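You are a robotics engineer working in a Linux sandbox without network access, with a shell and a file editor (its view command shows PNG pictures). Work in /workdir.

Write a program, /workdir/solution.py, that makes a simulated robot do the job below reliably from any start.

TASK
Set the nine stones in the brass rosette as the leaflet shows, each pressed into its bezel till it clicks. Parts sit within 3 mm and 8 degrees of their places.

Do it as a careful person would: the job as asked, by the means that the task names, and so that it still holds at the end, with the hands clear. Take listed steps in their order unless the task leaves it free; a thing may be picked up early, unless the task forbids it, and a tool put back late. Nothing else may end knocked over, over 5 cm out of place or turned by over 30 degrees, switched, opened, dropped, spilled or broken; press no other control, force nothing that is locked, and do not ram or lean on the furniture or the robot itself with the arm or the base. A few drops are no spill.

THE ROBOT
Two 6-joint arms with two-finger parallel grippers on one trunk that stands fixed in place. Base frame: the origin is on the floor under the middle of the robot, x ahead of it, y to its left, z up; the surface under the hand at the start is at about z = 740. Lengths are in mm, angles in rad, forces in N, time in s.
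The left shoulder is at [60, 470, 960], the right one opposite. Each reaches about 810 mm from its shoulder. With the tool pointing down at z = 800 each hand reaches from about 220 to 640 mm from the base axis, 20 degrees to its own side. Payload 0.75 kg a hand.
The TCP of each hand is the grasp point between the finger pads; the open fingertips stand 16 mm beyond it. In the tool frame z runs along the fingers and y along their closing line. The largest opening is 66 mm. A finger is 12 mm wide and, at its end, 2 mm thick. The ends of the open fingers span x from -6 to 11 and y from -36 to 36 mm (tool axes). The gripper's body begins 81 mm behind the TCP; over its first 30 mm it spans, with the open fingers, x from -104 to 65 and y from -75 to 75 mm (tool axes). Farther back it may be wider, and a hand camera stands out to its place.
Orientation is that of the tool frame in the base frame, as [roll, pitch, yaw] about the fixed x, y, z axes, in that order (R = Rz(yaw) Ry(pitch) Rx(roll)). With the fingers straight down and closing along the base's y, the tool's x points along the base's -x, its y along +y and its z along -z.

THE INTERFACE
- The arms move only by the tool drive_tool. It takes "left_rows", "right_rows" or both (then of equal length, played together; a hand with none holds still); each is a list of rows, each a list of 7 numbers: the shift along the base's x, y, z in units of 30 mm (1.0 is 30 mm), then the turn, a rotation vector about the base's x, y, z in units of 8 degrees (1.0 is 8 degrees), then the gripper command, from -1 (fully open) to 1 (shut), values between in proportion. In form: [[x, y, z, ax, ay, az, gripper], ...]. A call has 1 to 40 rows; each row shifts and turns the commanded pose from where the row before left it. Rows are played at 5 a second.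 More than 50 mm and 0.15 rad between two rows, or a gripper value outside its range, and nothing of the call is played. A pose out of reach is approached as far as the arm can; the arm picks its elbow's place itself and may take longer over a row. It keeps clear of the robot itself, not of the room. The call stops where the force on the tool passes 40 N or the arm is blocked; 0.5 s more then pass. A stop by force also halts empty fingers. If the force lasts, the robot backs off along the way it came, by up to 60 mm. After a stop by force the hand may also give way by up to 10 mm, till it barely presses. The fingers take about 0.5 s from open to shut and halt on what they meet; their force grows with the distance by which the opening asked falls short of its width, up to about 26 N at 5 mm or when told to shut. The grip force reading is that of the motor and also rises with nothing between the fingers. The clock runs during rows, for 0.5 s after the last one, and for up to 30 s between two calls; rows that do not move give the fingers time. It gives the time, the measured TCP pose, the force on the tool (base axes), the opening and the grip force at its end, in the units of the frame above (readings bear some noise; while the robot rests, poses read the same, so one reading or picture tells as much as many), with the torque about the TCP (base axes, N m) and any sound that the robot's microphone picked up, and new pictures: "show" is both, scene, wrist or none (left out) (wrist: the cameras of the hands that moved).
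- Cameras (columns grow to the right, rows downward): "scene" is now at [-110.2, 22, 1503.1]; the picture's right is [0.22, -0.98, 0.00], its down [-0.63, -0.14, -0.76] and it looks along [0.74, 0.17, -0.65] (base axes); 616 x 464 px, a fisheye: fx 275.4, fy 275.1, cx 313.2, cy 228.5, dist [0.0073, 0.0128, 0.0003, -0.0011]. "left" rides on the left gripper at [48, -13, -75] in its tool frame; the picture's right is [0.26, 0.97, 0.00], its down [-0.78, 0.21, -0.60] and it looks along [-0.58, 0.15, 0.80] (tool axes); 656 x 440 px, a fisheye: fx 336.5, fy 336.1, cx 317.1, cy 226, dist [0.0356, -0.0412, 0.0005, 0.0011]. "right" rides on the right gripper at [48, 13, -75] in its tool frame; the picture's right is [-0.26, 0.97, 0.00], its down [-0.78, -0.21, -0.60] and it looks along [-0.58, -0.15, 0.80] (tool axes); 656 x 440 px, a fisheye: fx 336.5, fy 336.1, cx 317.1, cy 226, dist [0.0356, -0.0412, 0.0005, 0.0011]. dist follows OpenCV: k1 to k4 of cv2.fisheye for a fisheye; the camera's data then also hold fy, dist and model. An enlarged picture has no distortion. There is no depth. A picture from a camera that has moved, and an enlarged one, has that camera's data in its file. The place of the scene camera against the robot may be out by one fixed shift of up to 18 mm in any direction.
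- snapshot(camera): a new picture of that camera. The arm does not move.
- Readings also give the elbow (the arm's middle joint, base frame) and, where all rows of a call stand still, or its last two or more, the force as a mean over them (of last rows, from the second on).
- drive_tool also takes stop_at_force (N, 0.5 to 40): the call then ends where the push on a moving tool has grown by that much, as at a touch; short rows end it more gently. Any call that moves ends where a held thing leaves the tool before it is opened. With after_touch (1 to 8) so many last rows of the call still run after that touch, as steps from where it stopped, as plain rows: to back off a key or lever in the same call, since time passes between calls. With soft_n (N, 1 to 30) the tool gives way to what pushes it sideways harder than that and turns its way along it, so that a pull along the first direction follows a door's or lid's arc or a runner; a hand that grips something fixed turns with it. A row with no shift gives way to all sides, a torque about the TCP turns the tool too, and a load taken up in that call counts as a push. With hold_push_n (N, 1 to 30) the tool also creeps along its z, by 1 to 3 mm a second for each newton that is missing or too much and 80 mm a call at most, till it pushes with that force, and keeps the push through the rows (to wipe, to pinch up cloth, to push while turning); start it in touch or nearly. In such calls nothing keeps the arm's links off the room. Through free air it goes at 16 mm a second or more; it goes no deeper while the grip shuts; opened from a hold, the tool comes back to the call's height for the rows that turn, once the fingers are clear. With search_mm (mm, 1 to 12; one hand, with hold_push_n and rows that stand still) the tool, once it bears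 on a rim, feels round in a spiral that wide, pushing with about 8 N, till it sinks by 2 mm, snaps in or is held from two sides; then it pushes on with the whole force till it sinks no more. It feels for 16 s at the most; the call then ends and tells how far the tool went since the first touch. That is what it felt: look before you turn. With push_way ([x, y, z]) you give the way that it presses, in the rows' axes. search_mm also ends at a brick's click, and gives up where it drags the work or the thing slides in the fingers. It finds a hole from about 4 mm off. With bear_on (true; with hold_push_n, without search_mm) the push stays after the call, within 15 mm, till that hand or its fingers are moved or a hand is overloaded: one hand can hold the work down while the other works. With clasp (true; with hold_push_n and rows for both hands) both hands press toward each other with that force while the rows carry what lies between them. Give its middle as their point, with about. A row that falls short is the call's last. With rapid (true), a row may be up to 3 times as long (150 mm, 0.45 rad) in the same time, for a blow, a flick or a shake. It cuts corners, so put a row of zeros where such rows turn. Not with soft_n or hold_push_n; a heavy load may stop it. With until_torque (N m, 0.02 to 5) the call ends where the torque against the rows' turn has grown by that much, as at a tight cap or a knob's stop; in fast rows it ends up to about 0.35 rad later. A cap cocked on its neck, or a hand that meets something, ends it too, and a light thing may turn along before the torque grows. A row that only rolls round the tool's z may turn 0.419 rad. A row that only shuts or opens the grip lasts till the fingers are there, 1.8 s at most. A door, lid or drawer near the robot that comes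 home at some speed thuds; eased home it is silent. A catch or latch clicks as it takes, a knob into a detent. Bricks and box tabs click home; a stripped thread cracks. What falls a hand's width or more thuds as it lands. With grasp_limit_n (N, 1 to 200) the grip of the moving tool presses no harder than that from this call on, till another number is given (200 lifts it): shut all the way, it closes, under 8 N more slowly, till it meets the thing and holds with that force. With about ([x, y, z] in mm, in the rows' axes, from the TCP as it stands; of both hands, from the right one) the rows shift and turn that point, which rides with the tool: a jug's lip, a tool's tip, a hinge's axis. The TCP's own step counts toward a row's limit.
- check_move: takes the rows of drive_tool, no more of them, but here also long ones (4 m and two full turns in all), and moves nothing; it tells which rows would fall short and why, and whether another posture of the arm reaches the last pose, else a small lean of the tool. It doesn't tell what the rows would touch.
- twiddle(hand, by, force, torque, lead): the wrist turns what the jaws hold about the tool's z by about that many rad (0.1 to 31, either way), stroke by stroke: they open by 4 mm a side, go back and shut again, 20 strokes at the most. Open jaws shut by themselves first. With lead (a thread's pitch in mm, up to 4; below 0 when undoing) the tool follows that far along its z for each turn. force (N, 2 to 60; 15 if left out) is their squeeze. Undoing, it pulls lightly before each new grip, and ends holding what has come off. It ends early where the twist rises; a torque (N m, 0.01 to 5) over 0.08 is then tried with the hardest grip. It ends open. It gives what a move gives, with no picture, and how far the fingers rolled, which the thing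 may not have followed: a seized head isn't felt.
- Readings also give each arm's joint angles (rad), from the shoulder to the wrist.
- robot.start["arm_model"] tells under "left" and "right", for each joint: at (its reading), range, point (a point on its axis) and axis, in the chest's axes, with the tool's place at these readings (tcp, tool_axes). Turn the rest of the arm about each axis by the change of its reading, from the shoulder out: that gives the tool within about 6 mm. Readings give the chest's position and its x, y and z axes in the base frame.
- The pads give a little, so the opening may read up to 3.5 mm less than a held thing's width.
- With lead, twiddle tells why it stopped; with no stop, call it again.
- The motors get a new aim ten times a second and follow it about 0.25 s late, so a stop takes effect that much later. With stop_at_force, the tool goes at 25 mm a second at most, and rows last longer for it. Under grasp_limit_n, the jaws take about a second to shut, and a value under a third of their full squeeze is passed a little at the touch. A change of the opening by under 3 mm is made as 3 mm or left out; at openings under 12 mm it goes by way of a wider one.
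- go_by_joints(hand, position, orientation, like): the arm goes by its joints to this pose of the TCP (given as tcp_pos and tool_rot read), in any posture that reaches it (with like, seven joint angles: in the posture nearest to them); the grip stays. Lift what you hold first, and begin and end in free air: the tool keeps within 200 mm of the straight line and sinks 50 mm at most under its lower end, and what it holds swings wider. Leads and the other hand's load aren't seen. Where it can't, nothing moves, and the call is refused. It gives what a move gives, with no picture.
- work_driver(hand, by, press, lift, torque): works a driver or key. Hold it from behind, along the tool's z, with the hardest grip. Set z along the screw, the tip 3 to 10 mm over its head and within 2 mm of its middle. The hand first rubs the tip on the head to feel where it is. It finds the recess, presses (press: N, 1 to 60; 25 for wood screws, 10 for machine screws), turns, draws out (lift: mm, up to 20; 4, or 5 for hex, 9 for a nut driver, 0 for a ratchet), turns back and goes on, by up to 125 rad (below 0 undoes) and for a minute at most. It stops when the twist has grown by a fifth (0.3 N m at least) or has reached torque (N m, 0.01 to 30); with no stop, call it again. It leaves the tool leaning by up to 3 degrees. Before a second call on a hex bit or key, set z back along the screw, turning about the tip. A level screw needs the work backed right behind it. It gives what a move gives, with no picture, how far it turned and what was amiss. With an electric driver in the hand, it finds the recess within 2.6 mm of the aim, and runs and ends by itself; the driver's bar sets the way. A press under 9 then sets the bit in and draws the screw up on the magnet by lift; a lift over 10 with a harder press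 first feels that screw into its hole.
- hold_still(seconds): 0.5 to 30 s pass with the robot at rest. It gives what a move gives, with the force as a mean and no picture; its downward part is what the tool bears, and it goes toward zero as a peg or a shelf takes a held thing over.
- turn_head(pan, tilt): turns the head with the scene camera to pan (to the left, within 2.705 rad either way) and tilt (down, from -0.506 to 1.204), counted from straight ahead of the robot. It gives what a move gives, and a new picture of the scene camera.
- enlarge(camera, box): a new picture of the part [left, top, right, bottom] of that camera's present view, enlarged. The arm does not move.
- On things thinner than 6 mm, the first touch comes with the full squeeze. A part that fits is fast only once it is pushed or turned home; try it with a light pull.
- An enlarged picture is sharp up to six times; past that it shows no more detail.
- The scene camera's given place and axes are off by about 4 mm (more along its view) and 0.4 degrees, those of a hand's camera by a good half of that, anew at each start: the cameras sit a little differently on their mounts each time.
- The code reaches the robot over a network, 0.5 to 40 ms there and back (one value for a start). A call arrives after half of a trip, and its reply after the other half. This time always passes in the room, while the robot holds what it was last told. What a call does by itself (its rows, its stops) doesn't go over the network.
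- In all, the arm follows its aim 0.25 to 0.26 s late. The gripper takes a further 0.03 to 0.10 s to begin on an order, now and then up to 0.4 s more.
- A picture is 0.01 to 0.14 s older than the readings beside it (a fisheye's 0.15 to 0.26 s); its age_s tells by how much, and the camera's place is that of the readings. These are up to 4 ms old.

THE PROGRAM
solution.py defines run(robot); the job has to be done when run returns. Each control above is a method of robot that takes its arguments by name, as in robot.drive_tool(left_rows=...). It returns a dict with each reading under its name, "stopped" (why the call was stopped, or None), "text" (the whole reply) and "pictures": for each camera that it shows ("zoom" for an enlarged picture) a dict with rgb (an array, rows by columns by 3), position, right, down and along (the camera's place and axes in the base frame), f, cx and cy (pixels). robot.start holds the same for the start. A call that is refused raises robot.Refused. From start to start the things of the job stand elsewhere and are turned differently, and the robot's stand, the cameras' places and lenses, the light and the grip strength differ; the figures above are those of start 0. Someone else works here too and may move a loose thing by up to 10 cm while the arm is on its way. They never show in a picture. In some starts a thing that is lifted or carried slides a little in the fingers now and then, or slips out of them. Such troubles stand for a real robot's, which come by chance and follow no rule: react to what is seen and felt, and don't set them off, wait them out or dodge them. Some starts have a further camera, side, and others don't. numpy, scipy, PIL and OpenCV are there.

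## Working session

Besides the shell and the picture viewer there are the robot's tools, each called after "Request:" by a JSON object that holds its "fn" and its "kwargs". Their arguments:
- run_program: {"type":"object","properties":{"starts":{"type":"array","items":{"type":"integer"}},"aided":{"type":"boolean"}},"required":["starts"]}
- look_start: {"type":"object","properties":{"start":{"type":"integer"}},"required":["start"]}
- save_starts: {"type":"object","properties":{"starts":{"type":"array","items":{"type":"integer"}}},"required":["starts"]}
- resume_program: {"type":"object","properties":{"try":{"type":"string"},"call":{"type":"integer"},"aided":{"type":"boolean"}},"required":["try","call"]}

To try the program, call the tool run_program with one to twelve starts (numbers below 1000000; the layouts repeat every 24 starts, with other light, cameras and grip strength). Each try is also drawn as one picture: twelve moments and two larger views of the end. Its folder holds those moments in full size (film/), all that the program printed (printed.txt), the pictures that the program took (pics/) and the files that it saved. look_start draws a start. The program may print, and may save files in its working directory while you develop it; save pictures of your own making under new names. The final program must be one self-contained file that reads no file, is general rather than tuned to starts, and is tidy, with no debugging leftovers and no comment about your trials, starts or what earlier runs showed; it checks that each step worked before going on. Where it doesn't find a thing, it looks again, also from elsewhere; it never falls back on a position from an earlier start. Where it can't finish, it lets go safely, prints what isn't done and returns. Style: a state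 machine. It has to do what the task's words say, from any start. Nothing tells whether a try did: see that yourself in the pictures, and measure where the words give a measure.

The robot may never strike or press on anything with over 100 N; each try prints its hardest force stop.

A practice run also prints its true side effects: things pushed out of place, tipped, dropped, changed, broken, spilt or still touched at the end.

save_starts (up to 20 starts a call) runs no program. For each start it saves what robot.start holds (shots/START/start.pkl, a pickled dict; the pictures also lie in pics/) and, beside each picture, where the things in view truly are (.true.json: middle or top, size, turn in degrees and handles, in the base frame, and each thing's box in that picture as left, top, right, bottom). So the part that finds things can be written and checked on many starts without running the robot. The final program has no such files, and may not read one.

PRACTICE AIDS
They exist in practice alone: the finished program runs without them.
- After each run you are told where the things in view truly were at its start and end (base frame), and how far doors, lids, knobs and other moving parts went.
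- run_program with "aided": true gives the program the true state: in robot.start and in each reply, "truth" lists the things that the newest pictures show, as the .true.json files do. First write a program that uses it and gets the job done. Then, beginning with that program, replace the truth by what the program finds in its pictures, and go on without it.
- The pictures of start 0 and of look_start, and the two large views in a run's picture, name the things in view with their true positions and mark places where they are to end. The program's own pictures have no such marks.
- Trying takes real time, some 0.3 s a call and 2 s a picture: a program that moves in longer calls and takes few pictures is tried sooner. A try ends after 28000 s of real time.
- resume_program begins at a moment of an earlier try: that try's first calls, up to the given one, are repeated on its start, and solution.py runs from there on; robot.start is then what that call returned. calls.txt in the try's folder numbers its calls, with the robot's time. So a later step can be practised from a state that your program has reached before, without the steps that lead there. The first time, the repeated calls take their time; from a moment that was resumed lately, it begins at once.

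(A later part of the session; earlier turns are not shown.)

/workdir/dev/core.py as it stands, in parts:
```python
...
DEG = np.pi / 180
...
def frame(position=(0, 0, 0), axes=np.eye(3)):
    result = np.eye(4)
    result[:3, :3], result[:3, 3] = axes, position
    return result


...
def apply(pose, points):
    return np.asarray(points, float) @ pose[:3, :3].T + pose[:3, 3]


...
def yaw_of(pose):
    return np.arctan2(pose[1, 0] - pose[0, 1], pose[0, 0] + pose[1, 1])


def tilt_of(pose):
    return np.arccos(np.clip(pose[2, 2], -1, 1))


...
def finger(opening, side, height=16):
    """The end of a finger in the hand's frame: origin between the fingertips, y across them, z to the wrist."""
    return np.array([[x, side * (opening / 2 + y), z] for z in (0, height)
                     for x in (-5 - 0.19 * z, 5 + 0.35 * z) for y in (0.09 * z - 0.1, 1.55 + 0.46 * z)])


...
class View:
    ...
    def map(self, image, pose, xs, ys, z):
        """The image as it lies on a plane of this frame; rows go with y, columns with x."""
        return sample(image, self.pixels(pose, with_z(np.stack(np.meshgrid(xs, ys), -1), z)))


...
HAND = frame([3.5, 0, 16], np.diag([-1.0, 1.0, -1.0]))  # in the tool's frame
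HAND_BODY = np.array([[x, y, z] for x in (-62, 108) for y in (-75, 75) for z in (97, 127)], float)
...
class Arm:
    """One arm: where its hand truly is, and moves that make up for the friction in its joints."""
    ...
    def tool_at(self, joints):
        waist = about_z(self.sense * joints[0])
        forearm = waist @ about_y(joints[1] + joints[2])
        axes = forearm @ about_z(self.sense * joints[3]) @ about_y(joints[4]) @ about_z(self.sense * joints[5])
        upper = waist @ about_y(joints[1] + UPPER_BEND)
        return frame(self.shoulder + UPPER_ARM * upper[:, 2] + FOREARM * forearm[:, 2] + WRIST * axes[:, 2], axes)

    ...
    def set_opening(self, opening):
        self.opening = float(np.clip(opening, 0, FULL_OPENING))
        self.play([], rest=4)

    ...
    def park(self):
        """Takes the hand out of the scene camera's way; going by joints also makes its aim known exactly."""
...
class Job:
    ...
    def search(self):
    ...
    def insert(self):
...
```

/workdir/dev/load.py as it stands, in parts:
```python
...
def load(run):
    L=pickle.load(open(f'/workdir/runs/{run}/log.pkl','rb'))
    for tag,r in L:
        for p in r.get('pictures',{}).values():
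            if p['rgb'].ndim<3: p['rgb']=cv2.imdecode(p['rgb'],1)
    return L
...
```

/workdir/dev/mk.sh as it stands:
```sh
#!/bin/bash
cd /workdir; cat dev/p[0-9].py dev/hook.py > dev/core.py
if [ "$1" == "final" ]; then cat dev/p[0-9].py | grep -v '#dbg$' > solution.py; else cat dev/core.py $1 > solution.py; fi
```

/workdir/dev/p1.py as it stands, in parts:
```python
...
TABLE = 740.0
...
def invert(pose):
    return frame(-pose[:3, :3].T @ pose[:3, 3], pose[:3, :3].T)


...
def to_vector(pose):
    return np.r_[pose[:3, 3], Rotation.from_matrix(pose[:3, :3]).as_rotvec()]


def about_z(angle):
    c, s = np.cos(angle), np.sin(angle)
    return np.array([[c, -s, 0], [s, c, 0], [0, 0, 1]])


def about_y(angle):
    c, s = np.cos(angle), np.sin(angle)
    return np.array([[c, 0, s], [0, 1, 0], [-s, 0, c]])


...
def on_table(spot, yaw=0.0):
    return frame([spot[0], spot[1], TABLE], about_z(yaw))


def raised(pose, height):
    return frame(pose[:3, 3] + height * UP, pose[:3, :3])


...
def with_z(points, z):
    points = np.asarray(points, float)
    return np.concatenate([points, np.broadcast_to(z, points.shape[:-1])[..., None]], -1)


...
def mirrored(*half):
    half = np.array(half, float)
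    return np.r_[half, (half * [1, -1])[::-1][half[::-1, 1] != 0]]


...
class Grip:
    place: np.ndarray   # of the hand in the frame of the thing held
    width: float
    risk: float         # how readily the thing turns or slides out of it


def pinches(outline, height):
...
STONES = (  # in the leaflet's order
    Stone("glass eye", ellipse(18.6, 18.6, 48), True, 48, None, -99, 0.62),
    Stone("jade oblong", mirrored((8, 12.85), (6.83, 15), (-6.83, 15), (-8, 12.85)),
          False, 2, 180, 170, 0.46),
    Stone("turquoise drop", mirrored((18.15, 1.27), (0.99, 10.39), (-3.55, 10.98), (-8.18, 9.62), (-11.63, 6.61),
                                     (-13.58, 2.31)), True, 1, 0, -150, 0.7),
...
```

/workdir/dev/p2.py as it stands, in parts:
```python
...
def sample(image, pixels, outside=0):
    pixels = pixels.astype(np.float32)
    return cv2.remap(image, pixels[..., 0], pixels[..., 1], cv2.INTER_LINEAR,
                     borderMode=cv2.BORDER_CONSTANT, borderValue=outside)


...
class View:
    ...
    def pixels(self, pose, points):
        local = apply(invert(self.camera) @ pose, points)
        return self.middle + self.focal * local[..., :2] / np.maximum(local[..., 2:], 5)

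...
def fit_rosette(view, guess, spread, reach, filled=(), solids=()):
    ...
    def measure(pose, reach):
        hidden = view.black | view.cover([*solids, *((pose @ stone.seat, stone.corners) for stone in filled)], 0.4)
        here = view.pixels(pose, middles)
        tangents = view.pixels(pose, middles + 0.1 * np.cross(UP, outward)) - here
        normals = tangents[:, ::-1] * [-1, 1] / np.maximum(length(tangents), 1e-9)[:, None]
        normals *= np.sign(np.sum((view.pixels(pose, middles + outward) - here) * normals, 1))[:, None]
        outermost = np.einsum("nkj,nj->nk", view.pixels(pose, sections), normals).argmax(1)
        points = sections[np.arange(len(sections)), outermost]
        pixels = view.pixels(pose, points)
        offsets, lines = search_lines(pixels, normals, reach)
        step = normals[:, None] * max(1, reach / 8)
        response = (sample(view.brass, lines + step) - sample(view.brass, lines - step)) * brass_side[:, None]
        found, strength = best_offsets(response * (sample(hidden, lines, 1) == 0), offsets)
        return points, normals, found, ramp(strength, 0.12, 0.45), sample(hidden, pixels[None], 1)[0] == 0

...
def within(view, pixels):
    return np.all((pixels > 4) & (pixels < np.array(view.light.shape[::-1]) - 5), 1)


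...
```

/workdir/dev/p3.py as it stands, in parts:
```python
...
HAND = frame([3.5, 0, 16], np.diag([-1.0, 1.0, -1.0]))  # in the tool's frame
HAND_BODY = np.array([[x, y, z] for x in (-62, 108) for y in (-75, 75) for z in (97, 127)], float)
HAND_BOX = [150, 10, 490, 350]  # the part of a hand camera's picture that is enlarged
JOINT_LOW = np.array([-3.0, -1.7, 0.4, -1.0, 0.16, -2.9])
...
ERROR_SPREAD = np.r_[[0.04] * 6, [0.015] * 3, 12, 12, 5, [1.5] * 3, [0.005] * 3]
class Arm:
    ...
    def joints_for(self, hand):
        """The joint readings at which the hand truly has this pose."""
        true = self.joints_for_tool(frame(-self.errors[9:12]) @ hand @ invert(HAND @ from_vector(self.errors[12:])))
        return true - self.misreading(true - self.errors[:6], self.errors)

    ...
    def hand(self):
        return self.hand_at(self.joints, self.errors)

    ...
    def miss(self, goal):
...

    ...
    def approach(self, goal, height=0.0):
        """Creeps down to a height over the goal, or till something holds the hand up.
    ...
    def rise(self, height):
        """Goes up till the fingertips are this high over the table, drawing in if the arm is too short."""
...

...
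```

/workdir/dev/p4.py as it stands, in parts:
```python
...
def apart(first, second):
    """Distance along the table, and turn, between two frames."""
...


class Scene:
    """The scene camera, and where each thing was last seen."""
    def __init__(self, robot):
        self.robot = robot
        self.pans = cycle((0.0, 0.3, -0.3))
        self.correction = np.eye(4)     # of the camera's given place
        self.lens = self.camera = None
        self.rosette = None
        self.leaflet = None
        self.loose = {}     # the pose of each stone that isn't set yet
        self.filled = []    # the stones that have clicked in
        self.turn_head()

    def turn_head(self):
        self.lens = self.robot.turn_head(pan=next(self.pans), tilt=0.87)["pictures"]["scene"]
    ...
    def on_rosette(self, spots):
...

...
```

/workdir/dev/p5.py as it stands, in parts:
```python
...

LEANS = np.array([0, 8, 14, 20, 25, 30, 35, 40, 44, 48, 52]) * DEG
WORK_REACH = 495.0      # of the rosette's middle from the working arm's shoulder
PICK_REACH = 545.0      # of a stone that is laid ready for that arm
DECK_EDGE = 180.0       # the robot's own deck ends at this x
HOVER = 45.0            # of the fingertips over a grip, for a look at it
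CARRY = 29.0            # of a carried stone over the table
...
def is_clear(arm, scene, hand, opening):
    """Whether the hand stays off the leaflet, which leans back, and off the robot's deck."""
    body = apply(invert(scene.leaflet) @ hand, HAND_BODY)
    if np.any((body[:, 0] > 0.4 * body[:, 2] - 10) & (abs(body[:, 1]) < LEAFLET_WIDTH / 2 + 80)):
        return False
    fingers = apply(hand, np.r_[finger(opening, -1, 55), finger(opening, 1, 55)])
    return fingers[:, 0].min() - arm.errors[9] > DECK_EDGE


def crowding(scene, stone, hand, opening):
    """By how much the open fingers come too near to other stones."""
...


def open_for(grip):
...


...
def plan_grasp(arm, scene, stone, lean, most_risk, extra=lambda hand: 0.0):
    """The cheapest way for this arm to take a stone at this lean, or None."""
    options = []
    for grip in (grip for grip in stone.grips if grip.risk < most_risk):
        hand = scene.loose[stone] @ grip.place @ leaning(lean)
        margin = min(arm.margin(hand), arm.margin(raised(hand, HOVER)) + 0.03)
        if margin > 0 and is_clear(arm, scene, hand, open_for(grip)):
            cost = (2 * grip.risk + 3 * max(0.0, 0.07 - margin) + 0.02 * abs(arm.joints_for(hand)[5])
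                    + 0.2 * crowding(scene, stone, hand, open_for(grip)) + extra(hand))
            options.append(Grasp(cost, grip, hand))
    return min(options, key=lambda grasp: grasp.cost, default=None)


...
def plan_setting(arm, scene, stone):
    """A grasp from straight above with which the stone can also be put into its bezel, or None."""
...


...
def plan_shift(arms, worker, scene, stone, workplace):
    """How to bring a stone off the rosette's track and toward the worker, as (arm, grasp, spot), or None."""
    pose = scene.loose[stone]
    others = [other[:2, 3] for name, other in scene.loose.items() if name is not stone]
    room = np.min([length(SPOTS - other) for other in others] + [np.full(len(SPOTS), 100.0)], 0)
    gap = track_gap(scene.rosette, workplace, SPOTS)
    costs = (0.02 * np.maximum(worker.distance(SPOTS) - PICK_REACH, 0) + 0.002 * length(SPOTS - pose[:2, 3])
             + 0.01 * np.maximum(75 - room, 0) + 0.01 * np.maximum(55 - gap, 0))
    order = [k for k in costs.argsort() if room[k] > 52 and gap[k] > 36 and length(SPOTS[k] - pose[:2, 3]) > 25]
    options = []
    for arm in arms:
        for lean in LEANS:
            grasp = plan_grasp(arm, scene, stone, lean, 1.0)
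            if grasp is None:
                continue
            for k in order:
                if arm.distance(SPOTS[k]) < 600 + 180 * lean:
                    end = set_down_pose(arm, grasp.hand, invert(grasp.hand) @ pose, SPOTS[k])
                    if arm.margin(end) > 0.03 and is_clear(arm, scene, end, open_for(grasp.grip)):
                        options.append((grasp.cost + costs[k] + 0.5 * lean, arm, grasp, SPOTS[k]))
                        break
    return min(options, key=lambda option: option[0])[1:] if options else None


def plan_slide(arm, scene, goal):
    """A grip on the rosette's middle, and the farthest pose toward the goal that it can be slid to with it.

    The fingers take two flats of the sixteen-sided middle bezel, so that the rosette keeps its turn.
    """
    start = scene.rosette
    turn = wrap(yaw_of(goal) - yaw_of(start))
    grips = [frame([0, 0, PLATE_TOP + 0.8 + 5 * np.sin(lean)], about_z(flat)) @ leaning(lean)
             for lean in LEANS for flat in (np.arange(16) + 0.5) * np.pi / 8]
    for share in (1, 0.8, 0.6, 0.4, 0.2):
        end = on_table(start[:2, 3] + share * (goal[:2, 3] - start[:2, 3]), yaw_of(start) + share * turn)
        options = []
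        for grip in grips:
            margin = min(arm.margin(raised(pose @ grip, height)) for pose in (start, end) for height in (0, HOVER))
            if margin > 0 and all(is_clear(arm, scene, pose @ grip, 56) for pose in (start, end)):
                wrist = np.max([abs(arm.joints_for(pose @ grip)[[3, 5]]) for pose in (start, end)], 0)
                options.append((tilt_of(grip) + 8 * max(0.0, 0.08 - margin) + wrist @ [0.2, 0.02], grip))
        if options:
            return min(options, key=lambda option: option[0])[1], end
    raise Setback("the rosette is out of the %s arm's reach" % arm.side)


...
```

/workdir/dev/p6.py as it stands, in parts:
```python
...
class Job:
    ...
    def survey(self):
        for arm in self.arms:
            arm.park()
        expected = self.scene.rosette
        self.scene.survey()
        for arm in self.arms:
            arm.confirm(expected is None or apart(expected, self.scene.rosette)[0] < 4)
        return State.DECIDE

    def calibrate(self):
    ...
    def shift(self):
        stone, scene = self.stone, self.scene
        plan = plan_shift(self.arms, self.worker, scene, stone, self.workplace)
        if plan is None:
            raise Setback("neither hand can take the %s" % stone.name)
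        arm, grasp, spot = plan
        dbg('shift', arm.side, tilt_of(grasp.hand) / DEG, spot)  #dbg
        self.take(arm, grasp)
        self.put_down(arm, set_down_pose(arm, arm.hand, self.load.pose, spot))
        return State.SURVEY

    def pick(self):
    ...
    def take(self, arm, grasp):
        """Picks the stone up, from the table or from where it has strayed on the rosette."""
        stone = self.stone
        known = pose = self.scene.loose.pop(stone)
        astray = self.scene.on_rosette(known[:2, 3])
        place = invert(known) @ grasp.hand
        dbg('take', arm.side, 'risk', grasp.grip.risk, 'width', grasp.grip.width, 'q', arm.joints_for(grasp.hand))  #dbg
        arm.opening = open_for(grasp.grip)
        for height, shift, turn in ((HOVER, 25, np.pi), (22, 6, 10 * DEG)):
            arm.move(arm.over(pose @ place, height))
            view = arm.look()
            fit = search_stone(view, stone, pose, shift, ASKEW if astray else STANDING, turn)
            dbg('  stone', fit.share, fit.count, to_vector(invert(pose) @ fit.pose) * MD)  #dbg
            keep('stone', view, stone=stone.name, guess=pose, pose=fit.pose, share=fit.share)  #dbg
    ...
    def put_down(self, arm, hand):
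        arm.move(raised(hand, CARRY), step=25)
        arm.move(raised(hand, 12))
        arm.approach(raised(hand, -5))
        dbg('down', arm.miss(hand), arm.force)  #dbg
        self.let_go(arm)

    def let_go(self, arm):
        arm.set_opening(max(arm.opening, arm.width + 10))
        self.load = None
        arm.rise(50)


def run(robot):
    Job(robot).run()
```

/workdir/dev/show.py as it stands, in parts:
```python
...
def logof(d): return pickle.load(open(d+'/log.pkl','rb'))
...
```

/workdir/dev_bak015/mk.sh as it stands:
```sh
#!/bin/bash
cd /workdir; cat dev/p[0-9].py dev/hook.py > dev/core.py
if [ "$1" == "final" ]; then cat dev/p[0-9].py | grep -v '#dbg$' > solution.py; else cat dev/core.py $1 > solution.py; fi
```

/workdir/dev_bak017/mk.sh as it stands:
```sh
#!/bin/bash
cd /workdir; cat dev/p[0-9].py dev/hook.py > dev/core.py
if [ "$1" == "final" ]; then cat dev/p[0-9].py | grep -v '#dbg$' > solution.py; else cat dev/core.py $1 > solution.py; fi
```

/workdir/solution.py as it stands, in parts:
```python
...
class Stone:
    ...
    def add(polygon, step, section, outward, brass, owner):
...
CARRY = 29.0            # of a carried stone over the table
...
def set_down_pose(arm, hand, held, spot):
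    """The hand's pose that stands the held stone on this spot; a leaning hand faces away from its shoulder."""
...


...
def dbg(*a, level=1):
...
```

```bash
cd /workdir; cat > dev/t19.py <<'E'
import sys,pickle,glob; sys.path.insert(0,'dev')
from core import *
class R: pass
np.set_printoptions(precision=0)
for d in sorted(glob.glob('runs/01[4-9]*')+glob.glob('runs/02*')):
    try: log=pickle.load(open(d+'/log.pkl','rb'))['log']
    except Exception: continue
    last=-10; out=[]
    for i,(n,kw,r) in enumerate(log):
        t=r.get('text','')
        if 'out of reach' in t:
            side='left' if 'left hand out' in t else 'right'
            T=frame(r[side+'_tcp_pos'],Rotation.from_euler('xyz',r[side+'_tool_rot']).as_matrix())@HAND
            why=re.search(r'\(row \d+: ([^;]*);',t).group(1)
            f=apply(T,np.r_[finger(r[side+'_width'],-1,55),finger(r[side+'_width'],1,55)]); b=apply(T,HAND_BODY)
            line=(d[5:],i,side,why[:40],T[:3,3],'lean %.0f yaw %.0f w %.0f'%(tilt_of(T)/DEG,yaw_of(T)/DEG,r[side+'_width']),'fing',f[f[:,0].argmin()],'body',b[b[:,2].argmin()],b[b[:,0].argmin()])
            if i-last<=1: out[-1]=line
            else: out.append(line)
            last=i
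    for l in out: print(*l)
E
python3 dev/t19.py; grep -h "robot's body" runs/019_start32/dbg.txt | head -1; python3 - <<'E'
import pickle
log=pickle.load(open('/workdir/runs/019_start32/log.pkl','rb'))['log']
print(log[305][2]['text'][:500])
E
```

```text
015_start3 252 left the arm would meet the robot's body [ 268. -189.  755.] lean 33 yaw -79 w 15 fing [ 222. -156.  790.] body [ 168. -105.  797.] [163. -90. 823.]
015_start3 346 left the arm would meet the robot's body [ 266. -192.  763.] lean 34 yaw -79 w 21 fing [ 218. -158.  797.] body [ 167. -106.  803.] [162. -90. 828.]
015_start3 441 left the arm would meet the robot's body [ 268. -177.  753.] lean 29 yaw -78 w 22 fing [ 219. -148.  790.] body [168. -97. 802.] [162. -83. 828.]
015_start3 444 left the arm would meet the robot's body [ 267. -177.  744.] lean 29 yaw -78 w 22 fing [ 218. -147.  782.] body [167. -96. 793.] [162. -83. 819.]
016_start3 239 left the arm would meet the robot's body [ 268. -159.  744.] lean 24 yaw -78 w 15 fing [ 223. -133.  785.] body [169. -85. 802.] [164. -73. 830.]
016_start3 331 left the arm would meet the robot's body [ 266. -188.  756.] lean 32 yaw -79 w 21 fing [ 218. -155.  792.] body [ 167. -103.  800.] [162. -88. 826.]
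016_start3 420 left the arm would meet the robot's body [ 269. -162.  738.] lean 25 yaw -78 w 22 fing [ 221. -136.  779.] body [170. -86. 796.] [165. -74. 823.]
019_start32 310 left the arm would meet the robot's body [260.  18. 756.] lean 21 yaw -72 w 22 fing [211.  37. 799.] body [156.  80. 820.] [151.  90. 848.]
019_start33 681 right the arm would meet the robot's body [251.  36. 748.] lean 3 yaw 69 w 40 fing [199.  38. 799.] body [153.   5. 839.] [151.   5. 869.]
019_start34 427 left the arm would meet the robot's body [226.  20. 746.] lean 2 yaw -37 w 36 fing [185.  -4. 801.] body [220. 121. 839.] [129.   3. 871.]
021_start51 422 left the arm would meet the robot's body [ 273. -175.  738.] lean 28 yaw -78 w 22 fing [ 224. -145.  776.] body [173. -95. 787.] [168. -81. 814.]
021_start51 461 right the arm would meet the robot's body [ 226. -129.  749.] lean 2 yaw -3 w 39 fing [ 208. -175.  803.] body [ 159. -202.  844.] [ 159. -203.  874.]
021_start56 338 left the arm would meet the robot's body [256.  15. 755.] lean 20 yaw -72 w 22 fing [207.  34. 799.] body [152.  77. 820.] [147.  86. 848.]
303 TEXT ["left hand out of reach, approached as far as the arm can: row 1 (row 1: the arm would meet the robot's body; short by 0.0 mm and 0.0 rad)"]
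clock: 342.9
left_tcp_pos: [258.6, 20.3, 771.8]
left_tool_rot: [3.082, 0.359, 1.878]
left_contact_force: [-1.4, 2.6, 1.9]
left_moment: [0.11, 0.04, -0.01]
left_width: 22.1
left_grip_force: 32.3
left_joint angles: [1.164, 0.585, 0.0, 1.803, -0.063, 0.391, -0.037]
left_elbow: [144.9, 272.1, 1177.0]
left hand out of reach, approached as far as the arm can: row 1 (row 1: the arm would meet the robot's body; short by 0.0 mm and 0.0 rad)
right_tcp_pos: [301.0, -448.7, 996.2]
right_tool_rot: [3.14, -0.
```

```bash
cd /workdir; cat > dev/e5.py <<'E'

def experiment(robot):
    arm = Arm(robot, 'left'); arm.park()
    here = arm.tool_at(arm.aim); out = []
    for opening in (20, 56):
      arm.set_opening(opening); g = 1 - 2 * opening / 66
      cases = [(y, z, h, l) for y, z in ((150, 744),) for h in (-150, -120, -90, -75, -60, -45, -30, -15, 0, 20, 45) for l in (0, 15, 30)]
      cases += [(150, z, h, 0) for z in (736, 752, 760, 770, 780, 795) for h in (-90, -45, 0)] + [(y, 744, h, l) for y, h, l in ((-150, -75, 28), (0, -60, 0), (20, -72, 20), (400, 0, 0))]
      for y, z, h, l in cases:
        T = frame([330, y, z + 60], about_z(h * DEG) @ about_y(-l * DEG)) @ invert(HAND)
        rows = [[*((T - here)[:3, 3] / 30), *(to_vector(T @ invert(here))[3:] / (8 * DEG)), g], [0, 0, -2, 0, 0, 0, g]] + [[-4 / 30, 0, 0, 0, 0, 0, g]] * 38
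        try: t = robot.check_move(left_rows=[list(map(float, r)) for r in rows])['text']
        except robot.Refused as e: t = 'REFUSED ' + str(e)
        out.append((opening, y, z, h, l, t))
    pickle.dump(out, open('map.pkl', 'wb'))
E
dev/mk.sh dev/e5.py
```

```text
(no output)
```

Request:
{"fn": "run_program", "kwargs": {"starts": [0]}}

```text
start 0: the program ran to its end; ended at 7 s after 113 calls; force stops 0; side effects: none; picture: runs/022_start0/film.png
truly, at the start (base frame, mm): turquoise drop stone middle [378.0, -89.0, 748.0], turned -37.0 degrees; carnelian square stone middle [335.0, 108.0, 749.0], turned 18.0 degrees; lapis oval stone middle [510.0, -261.0, 749.0], turned 2.0 degrees; citrine triangle stone middle [434.0, 354.0, 749.0], turned 7.0 degrees; jade oblong stone middle [462.0, 173.0, 749.0], turned -63.0 degrees; rose quartz marquise stone middle [460.0, -131.0, 749.0], turned 110.0 degrees; onyx hexagon stone middle [635.0, 203.0, 749.0], turned 42.0 degrees; amethyst trapeze stone middle [642.0, -170.0, 748.0], turned 26.0 degrees; glass eye cabochon middle [470.0, 259.0, 749.0], turned 70.0 degrees; brass rosette middle [520.0, 40.0, 745.0], turned -90.0 degrees
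truly, at the end (base frame, mm): turquoise drop stone middle [378.0, -89.0, 748.0], turned -37.0 degrees; carnelian square stone middle [335.0, 108.0, 749.0], turned 18.0 degrees; lapis oval stone middle [510.0, -261.0, 749.0], turned 2.0 degrees; citrine triangle stone middle [434.0, 354.0, 749.0], turned 7.0 degrees; jade oblong stone middle [462.0, 173.0, 749.0], turned -63.0 degrees; rose quartz marquise stone middle [460.0, -131.0, 749.0], turned 110.0 degrees; onyx hexagon stone middle [635.0, 203.0, 749.0], turned 42.0 degrees; amethyst trapeze stone middle [642.0, -170.0, 748.0], turned 26.0 degrees; glass eye cabochon middle [470.0, 259.0, 749.0], turned 70.0 degrees; brass rosette middle [520.0, 40.0, 745.0], turned -90.0 degrees
```

```bash
cd /workdir; python3 - <<'E'
import pickle,re,collections
m=pickle.load(open('runs/022_start0/map.pkl','rb'))
print(m[0][-1][:600]); print(m[20][-1][:600])
R=collections.defaultdict(dict)
for o,y,z,h,l,t in m:
    k=re.search(r"row (\d+): ([^;]*)",t)
    R[(y,z,h,l)][o]='none' if not k else '%d%s'%(330-4*(int(k.group(1))-2),'' if 'robot' in k.group(2) else '('+k.group(2)[:14]+')')
print('; '.join('%s %s/%s'%(k,v[20],v[56]) for k,v in R.items()))
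E
```

```text
left hand would fall short: row 27, 28, 29, 30, 31, 32, 33, 34, 35, 36, 37, 38, 39, 40 (row 27: the arm would meet the robot's body; short by 3.0 mm and 0.0 rad; no clear posture reaches the last pose from here)
left hand would fall short: row 17, 18, 19, 20, 21, 22, 23, 24, 25, 26, 27, 28, 29, 30, 31, 32, 33, 34, 35, 36, 37, 38, 39, 40 (row 17: the arm would meet the robot's body; short by 5.0 mm and 0.0 rad; no clear posture reaches the last pose from here)
(150, 744, -150, 0) 230/230; (150, 744, -150, 15) 206/210; (150, 744, -150, 30) 186/194; (150, 744, -120, 0) 250/250; (150, 744, -120, 15) 234/234; (150, 744, -120, 30) 226/226; (150, 744, -90, 0) 246/246; (150, 744, -90, 15) 250/250; (150, 744, -90, 30) 250/250; (150, 744, -75, 0) 246/246; (150, 744, -75, 15) 254/254; (150, 744, -75, 30) 262/262; (150, 744, -60, 0) 242/242; (150, 744, -60, 15) 254/254; (150, 744, -60, 30) 270/270; (150, 744, -45, 0) 234/234; (150, 744, -45, 15) 250/250; (150, 744, -45, 30) 274/274; (150, 744, -30, 0) 226/226; (150, 744, -30, 15) 254/254; (150, 744, -30, 30) 270/270; (150, 744, -15, 0) 230/230; (150, 744, -15, 15) 258/258; (150, 744, -15, 30) 274/274; (150, 744, 0, 0) 230/230; (150, 744, 0, 15) 258/258; (150, 744, 0, 30) 274/274; (150, 744, 20, 0) 222/222; (150, 744, 20, 15) 250/250; (150, 744, 20, 30) 266/266; (150, 744, 45, 0) 234/234; (150, 744, 45, 15) 250/250; (150, 744, 45, 30) 274/274; (150, 736, -90, 0) 250/250; (150, 736, -45, 0) 234/234; (150, 736, 0, 0) 234/234; (150, 752, -90, 0) 210/230; (150, 752, -45, 0) 214/230; (150, 752, 0, 0) 198/198; (150, 760, -90, 0) 210/230; (150, 760, -45, 0) 214/230; (150, 760, 0, 0) 198/198; (150, 770, -90, 0) 210/226; (150, 770, -45, 0) 214/226; (150, 770, 0, 0) 198/198; (150, 780, -90, 0) 206/226; (150, 780, -45, 0) 210/222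; (150, 780, 0, 0) 190/190; (150, 795, -90, 0) 202/222; (150, 795, -45, 0) 202/214; (150, 795, 0, 0) 186/186; (-150, 744, -75, 28) 262/262; (0, 744, -60, 0) 242/242; (20, 744, -72, 20) 258/258; (400, 744, 0, 0) 226/226
```

```bash
cd /workdir; python3 - <<'E'
def rep(a,b,n=1):
    global s
    assert s.count(a)>=1,a
    s=s.replace(a,b)
p='dev/p3.py'; s=open(p).read()
rep('''HAND_BODY = np.array([[x, y, z] for x in (-62, 108) for y in (-75, 75) for z in (97, 127)], float)
''','''HAND_BODY = np.vstack([with_z(mirrored((108, 75), (-15, 75), (-62, 15)), z) for z in (97, 112, 127)])
''')
open(p,'w').write(s)
p='dev/p5.py'; s=open(p).read()
rep('''DECK_EDGE = 180.0       # the robot's own deck ends at this x
''','''DECK_EDGE = 178.0       # the robot's own deck, with some room to spare, ends at this x
DECK_TOP = 855.0
''')
rep('''    fingers = apply(hand, np.r_[finger(opening, -1, 55), finger(opening, 1, 55)])
    return fingers[:, 0].min() - arm.errors[9] > DECK_EDGE
''','''    corners = np.r_[HAND_BODY, finger(opening, -1, 55), finger(opening, 1, 55)]
    true, read = frame(-arm.errors[9:12]) @ hand, arm.tool_at(arm.joints_for(hand)) @ HAND
    points = np.r_[apply(true, corners), apply(read, corners)]
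    return not np.any((points[:, 0] < DECK_EDGE) & (points[:, 2] < DECK_TOP))
''')
rep('''LEANS = np.array([0, 8,''','''LEANS = np.array([-12, 0, 8,''')
rep('''costs[k] + 0.5 * lean,''','''costs[k] + 0.5 * abs(lean),''')
rep('''PLATE_TOP + 0.8 + 5 * np.sin(lean)]''','''PLATE_TOP + 0.8 + 5 * np.sin(abs(lean))]''')
rep('''                    + 0.2 * crowding(scene, stone, hand, open_for(grip)) + extra(hand))
''','''                    + 0.2 * crowding(scene, stone, hand, open_for(grip)) + grip.doubt + extra(hand))
''')
open(p,'w').write(s)
p='dev/p1.py'; s=open(p).read()
rep('''    risk: float         # how readily the thing turns or slides out of it
''','''    risk: float         # how readily the thing turns or slides out of it
    doubt: float = 0.0  # grows with each setback that it was part of
''')
open(p,'w').write(s)
E
grep -n "def grips" -B2 -A4 dev/p1.py; cat dev/t16.py | head -40
```

```text
205-
206-    @cached_property
207:    def grips(self):
208-        return pinches(self.outline, GRIP_HEIGHT)
209-
210-    def overhang(self, offset):
211-        """How far the bottom's edge stands out over its seated outline, at this offset from the seat."""
from show import *
import time
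L=logof('runs/016_start31')['log']
class R: start=L[0][2]
arms=[Arm(R,s) for s in ('left','right')]
T=logof('runs/016_start31')['trace']
for a in arms:
    e=[t['errors'] for t in T if t['side']==a.side]
    if e: a.errors=e[-1]; print(a.side,a.errors[:9]*1000,a.errors[9:12])
sc=Scene.__new__(Scene); sc.rosette=on_table((418.85,135.2)); sc.leaflet=on_table((730,60)); sc.filled=[]; 
import re
print([l for l in open('runs/016_start31/dbg.txt') if 'worker' in l or 'scene amet' in l])
rs=np.random.RandomState(0)
for x,y in ((672,100),(672,80),(672,65),(672,55),(672,45)):
    o=[]
    for k in range(8):
        st=STONES[1+k]; sc.loose={st:on_table((x,y),rs.rand()*6.28)}; t=time.time()
        p=plan_shift(arms,arms[0],sc,st,sc.rosette[:2,3])
        o.append('%s:-'%st.name.split()[-1][:4] if p is None else '%s:%.0f r%.2f m%.3f'%(st.name.split()[-1][:4],tilt_of(p[1].hand)/DEG,p[1].grip.risk,p[0].margin(p[1].hand)))
    print('%.0f'%arms[0].distance(np.array([x,y])),o,'%.1fs'%(time.time()-t))
```

```bash
cd /workdir; python3 - <<'E'
def rep(a,b,n=1):
    global s
    assert s.count(a)>=1,a
    s=s.replace(a,b)
p='dev/p1.py'; s=open(p).read()
rep('''    doubt: float = 0.0  # grows with each setback that it was part of
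''','')
open(p,'w').write(s)
p='dev/p4.py'; s=open(p).read()
rep('''        self.turn_head()

    def turn_head''','''        self.tried = {stone: [] for stone in STONES}    # the grips, so that a further try can differ
        self.turn_head()

    def turn_head''')
open(p,'w').write(s)
p='dev/p5.py'; s=open(p).read()
rep('''            cost = (2 * grip.risk + 3 * max(0.0, 0.07 - margin) + 0.02 * abs(arm.joints_for(hand)[5])
                    + 0.2 * crowding(scene, stone, hand, open_for(grip)) + grip.doubt + extra(hand))
''','''            repeats = sum(apart(grip.place, tried.place)[1] < 25 * DEG for tried in scene.tried[stone])
            cost = (2 * grip.risk + 3 * max(0.0, 0.07 - margin) + 0.02 * abs(arm.joints_for(hand)[5])
                    + 0.2 * crowding(scene, stone, hand, open_for(grip)) + 0.05 * repeats + extra(hand))
''')
open(p,'w').write(s)
p='dev/p6.py'; s=open(p).read()
rep('''        astray = self.scene.on_rosette(known[:2, 3])
''','''        self.scene.tried[stone].append(grasp.grip)
        astray = self.scene.on_rosette(known[:2, 3])
''')
open(p,'w').write(s)
E
dev/mk.sh; cat > dev/t20.py <<'E'
from show import *
import time
run='runs/021_start51'
L=logof(run)['log']
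class R: start=L[0][2]
arms=[Arm(R,s) for s in ('left','right')]
T=logof(run)['trace']
for a in arms:
    e=[t['errors'] for t in T if t['side']==a.side]
    if e: a.errors=e[-1]
sc=Scene.__new__(Scene); sc.rosette=on_table((435,-150)); sc.leaflet=on_table((740,0)); sc.filled=[]; sc.tried={s:[] for s in STONES}
rs=np.random.RandomState(0)
for x,y in ((205,-230),(215,0),(215,200),(230,-226),(230,0),(230,100),(230,380),(250,30),(270,-150),(285,-165),(285,60),(672,65),(600,-500)):
    o=[]
    for k in range(9):
        st=STONES[k]; sc.loose={st:on_table((x,y),rs.rand()*6.28)}; t=time.time()
        if plan_setting(arms[1],sc,st): o.append('set'); continue
        p=plan_shift(arms,arms[1],sc,st,sc.rosette[:2,3])
        o.append('-' if p is None else '%s%.0f/%.2f'%(p[0].side[0],tilt_of(p[1].hand)/DEG,p[1].grip.risk))
    print(x,y,*o,None if p is None else p[2],'%.1fs'%(time.time()-t))
E
cd dev; python3 -c "import os;os.chdir('/workdir');exec(open('dev/t20.py').read().replace('from show','import sys;sys.path.insert(0,\"dev\")\nfrom show'))"
```

```text
205 -230 r14/0.08 r14/0.03 r14/0.10 r14/0.05 r20/0.04 r20/0.33 r14/0.18 r14/0.15 r20/0.05 [ 285. -120.] 0.7s
215 0 r8/0.08 l14/0.03 l14/0.04 r14/0.05 r14/0.04 l14/0.04 l14/0.04 l14/0.06 l12/0.05 [270.   0.] 0.7s
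215 200 l12/0.08 l8/0.03 l12/0.04 l14/0.05 l12/0.04 l8/0.12 l8/0.06 l14/0.06 l14/0.05 [270.  30.] 0.4s
230 -226 r12/0.08 r12/0.06 r8/0.04 r12/0.05 r12/0.11 r12/0.04 r12/0.04 r12/0.06 r12/0.05 [ 270. -225.] 0.6s
230 0 r8/0.08 r8/0.03 r8/0.04 r8/0.05 r8/0.04 r8/0.04 r8/0.04 r12/0.06 r8/0.05 [270.   0.] 0.6s
230 100 r8/0.08 l12/0.03 l8/0.04 r8/0.05 r8/0.04 l8/0.04 l12/0.04 l12/0.06 r8/0.05 [270.  30.] 0.6s
230 380 l12/0.08 l12/0.03 l12/0.04 l12/0.05 l12/0.04 l12/0.12 l12/0.04 l8/0.04 l12/0.05 [270.  30.] 0.3s
250 30 set set set set set set set set set [270.  30.] 0.0s
270 -150 set set set set set set set set set [270.  30.] 0.0s
285 -165 set set set set set set set set set [270.  30.] 0.0s
285 60 set set set set set set set set set [270.  30.] 0.0s
672 65 l52/0.08 l52/0.47 - l52/0.10 l52/0.30 l52/0.60 l52/0.27 l52/0.52 l52/0.14 [ 300. -225.] 0.2s
600 -500 set set set set set set set set set [ 300. -225.] 0.0s
```

```bash
cd /workdir; dev/mk.sh final; cat > dev/lint.py <<'E'
import ast,re,sys,collections
src=open('solution.py').read(); t=ast.parse(src)
for i,l in enumerate(src.split('\n'),1):
    if len(l)>120 or l!=l.rstrip(): print('long',i,len(l),l[:150])
names=collections.Counter(); attrs=collections.Counter()
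for n in ast.walk(t):
    if isinstance(n,ast.Name) and isinstance(n.ctx,ast.Load): names[n.id]+=1
    if isinstance(n,ast.Attribute) and isinstance(n.ctx,ast.Load): attrs[n.attr]+=1
defined=set()
for n in ast.walk(t):
    if isinstance(n,(ast.FunctionDef,ast.ClassDef)):
        defined.add(n.name)
        if not names[n.name] and not attrs[n.name] and not n.name.startswith('__'): print('unused def',n.name)
    if isinstance(n,ast.Attribute) and isinstance(n.ctx,ast.Store) and not attrs[n.attr]: print('unused attr',n.attr)
    if isinstance(n,ast.Name) and isinstance(n.ctx,ast.Store): defined.add(n.id)
    if isinstance(n,ast.arg): defined.add(n.arg)
    if isinstance(n,ast.ExceptHandler): defined.add(n.name)
    if isinstance(n,(ast.Import,ast.ImportFrom)):
        for a in n.names:
            defined.add(a.asname or a.name)
            if not names[a.asname or a.name]: print('unused import',a.name)
    if isinstance(n,ast.FunctionDef):
        loads={m.id for m in ast.walk(n) if isinstance(m,ast.Name) and isinstance(m.ctx,ast.Load)}
        st={m.id for m in ast.walk(n) if isinstance(m,ast.Name) and isinstance(m.ctx,ast.Store)}|{a.arg for a in n.args.args}
        if st-loads-{'_','self'}: print('unused local',n.name,st-loads-{'_','self'})
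for n in t.body:
    if isinstance(n,ast.Assign):
        for m in ast.walk(n.targets[0]):
            if isinstance(m,ast.Name) and not names[m.id]: print('unused const',m.id)
import builtins
print('undefined',{k for k in names if k not in defined and not hasattr(builtins,k)})
for m in re.finditer(r'\n{4,}|[^\n]\n\n?# -----',src): print('blank lines at',src[:m.start()].count('\n'))
print(src.count('\n'),'lines')
E
python3 dev/lint.py; grep -n "hidden" dev/p[2-6].py | cut -c1-150
```

```text
long 224 124     Stone("rose quartz marquise", mirrored((17.6, 0), (11.8, 5), (5.9, 8.1), (0, 9.1), (-5.9, 8.1), (-11.8, 5), (-17.6, 0)),
long 756 128         self.errors = least_squares(misfit, self.errors / ERROR_SPREAD, loss="soft_l1", f_scale=2, max_nfev=12).x * ERROR_SPREAD
undefined set()
blank lines at 898
blank lines at 1028
1549 lines
dev/p2.py:195:        hidden = view.black | view.cover([*solids, *((pose @ stone.seat, stone.corners) for stone in filled)], 0.4)
dev/p2.py:206:        found, strength = best_offsets(response * (sample(hidden, lines, 1) == 0), offsets)
dev/p2.py:207:        return points, normals, found, ramp(strength, 0.12, 0.45), sample(hidden, pixels[None], 1)[0] == 0
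dev/p2.py:252:def fit_stone(view, stone, guess, spread, reach, hidden=None):
dev/p2.py:258:        if hidden is not None:
dev/p2.py:259:            visible &= sample(hidden, pixels[None], 1)[0] == 0
dev/p2.py:276:def search_stone(view, stone, guess, shift, spread, turn=np.pi, hidden=None):
dev/p2.py:300:        fit = fit_stone(view, stone, guess @ frame([*spot, 0], about_z(angles[best])), spread, 2.0, hidden)
```

```bash
cd /workdir; python3 - <<'E'
def rep(a,b,n=1):
    global s
    assert s.count(a)>=1,a
    s=s.replace(a,b)
p='dev/p1.py'; s=open(p).read()
rep('''mirrored((17.6, 0), (11.8, 5), (5.9, 8.1), (0, 9.1), (-5.9, 8.1), (-11.8, 5), (-17.6, 0)),
          True, 2, 135, 16, 0.25),''','''mirrored((17.6, 0), (11.8, 5), (5.9, 8.1), (0, 9.1), (-5.9, 8.1), (-11.8, 5),
                                           (-17.6, 0)), True, 2, 135, 16, 0.25),''')
open(p,'w').write(s)
p='dev/p2.py'; s=open(p).read()
rep('spread, reach, hidden=None):','spread, reach):')
rep('''        pixels = view.pixels(pose, points)
        visible = within(view, pixels)
        if hidden is not None:
            visible &= sample(hidden, pixels[None], 1)[0] == 0
''','''        visible = within(view, view.pixels(pose, points))
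''')
rep('turn=np.pi, hidden=None):','turn=np.pi):')
rep('spread, 2.0, hidden)','spread, 2.0)')
open(p,'w').write(s)
p='dev/p3.py'; s=open(p).read()
rep('''        self.errors = least_squares(misfit, self.errors / ERROR_SPREAD, loss="soft_l1", f_scale=2, max_nfev=12).x * ERROR_SPREAD
''','''        best = least_squares(misfit, self.errors / ERROR_SPREAD, loss="soft_l1", f_scale=2, max_nfev=12)
        self.errors = best.x * ERROR_SPREAD
''')
open(p,'w').write(s)
p='dev/p6.py'; s=open(p).read()
rep('''        for arm in self.arms:
            if not arm.parked and self.load and arm.width > 8 and not arm.clicked:
                arm.rise(CARRY + 15)
                self.put_down(arm, self.load.taken_at)
            elif not arm.parked:
                self.let_go(arm)
            arm.park()
''','''        for arm in [arm for arm in self.arms if not arm.parked]:
            if self.load and arm.width > 8 and not arm.clicked:
                self.put_back(arm)
            self.let_go(arm)
            arm.park()
''')
rep('''        self.put_down(arm, set_down_pose(arm, arm.hand, self.load.pose, spot))
''','''        self.put_down(arm, set_down_pose(arm, arm.hand, self.load.pose, spot))
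        self.let_go(arm)
''')
rep('''        dbg('down', arm.miss(hand), arm.force)  #dbg
        self.let_go(arm)
''','''        dbg('down', arm.miss(hand), arm.force)  #dbg

    def put_back(self, arm):
        """Stands the held stone where it was taken or, once that has failed too, on what is below it."""
        hand, self.load.taken_at = self.load.taken_at, None
        if hand is None:
            arm.approach(raised(arm.hand, TABLE - arm.hand[2, 3]))
        else:
            arm.rise(CARRY + 15)
            self.put_down(arm, hand)
''')
open(p,'w').write(s)
for k in range(1,7):
    p='dev/p%d.py'%k; s=open(p).read().strip('\n')+'\n'
    open(p,'w').write(s if k==1 else '\n\n'+s)
E
dev/mk.sh final; python3 dev/lint.py; grep -n "dbg\|keep(\|trace(\|MD" solution.py; cp solution.py dev/final_023.py
```

```text
undefined set()
1554 lines
```

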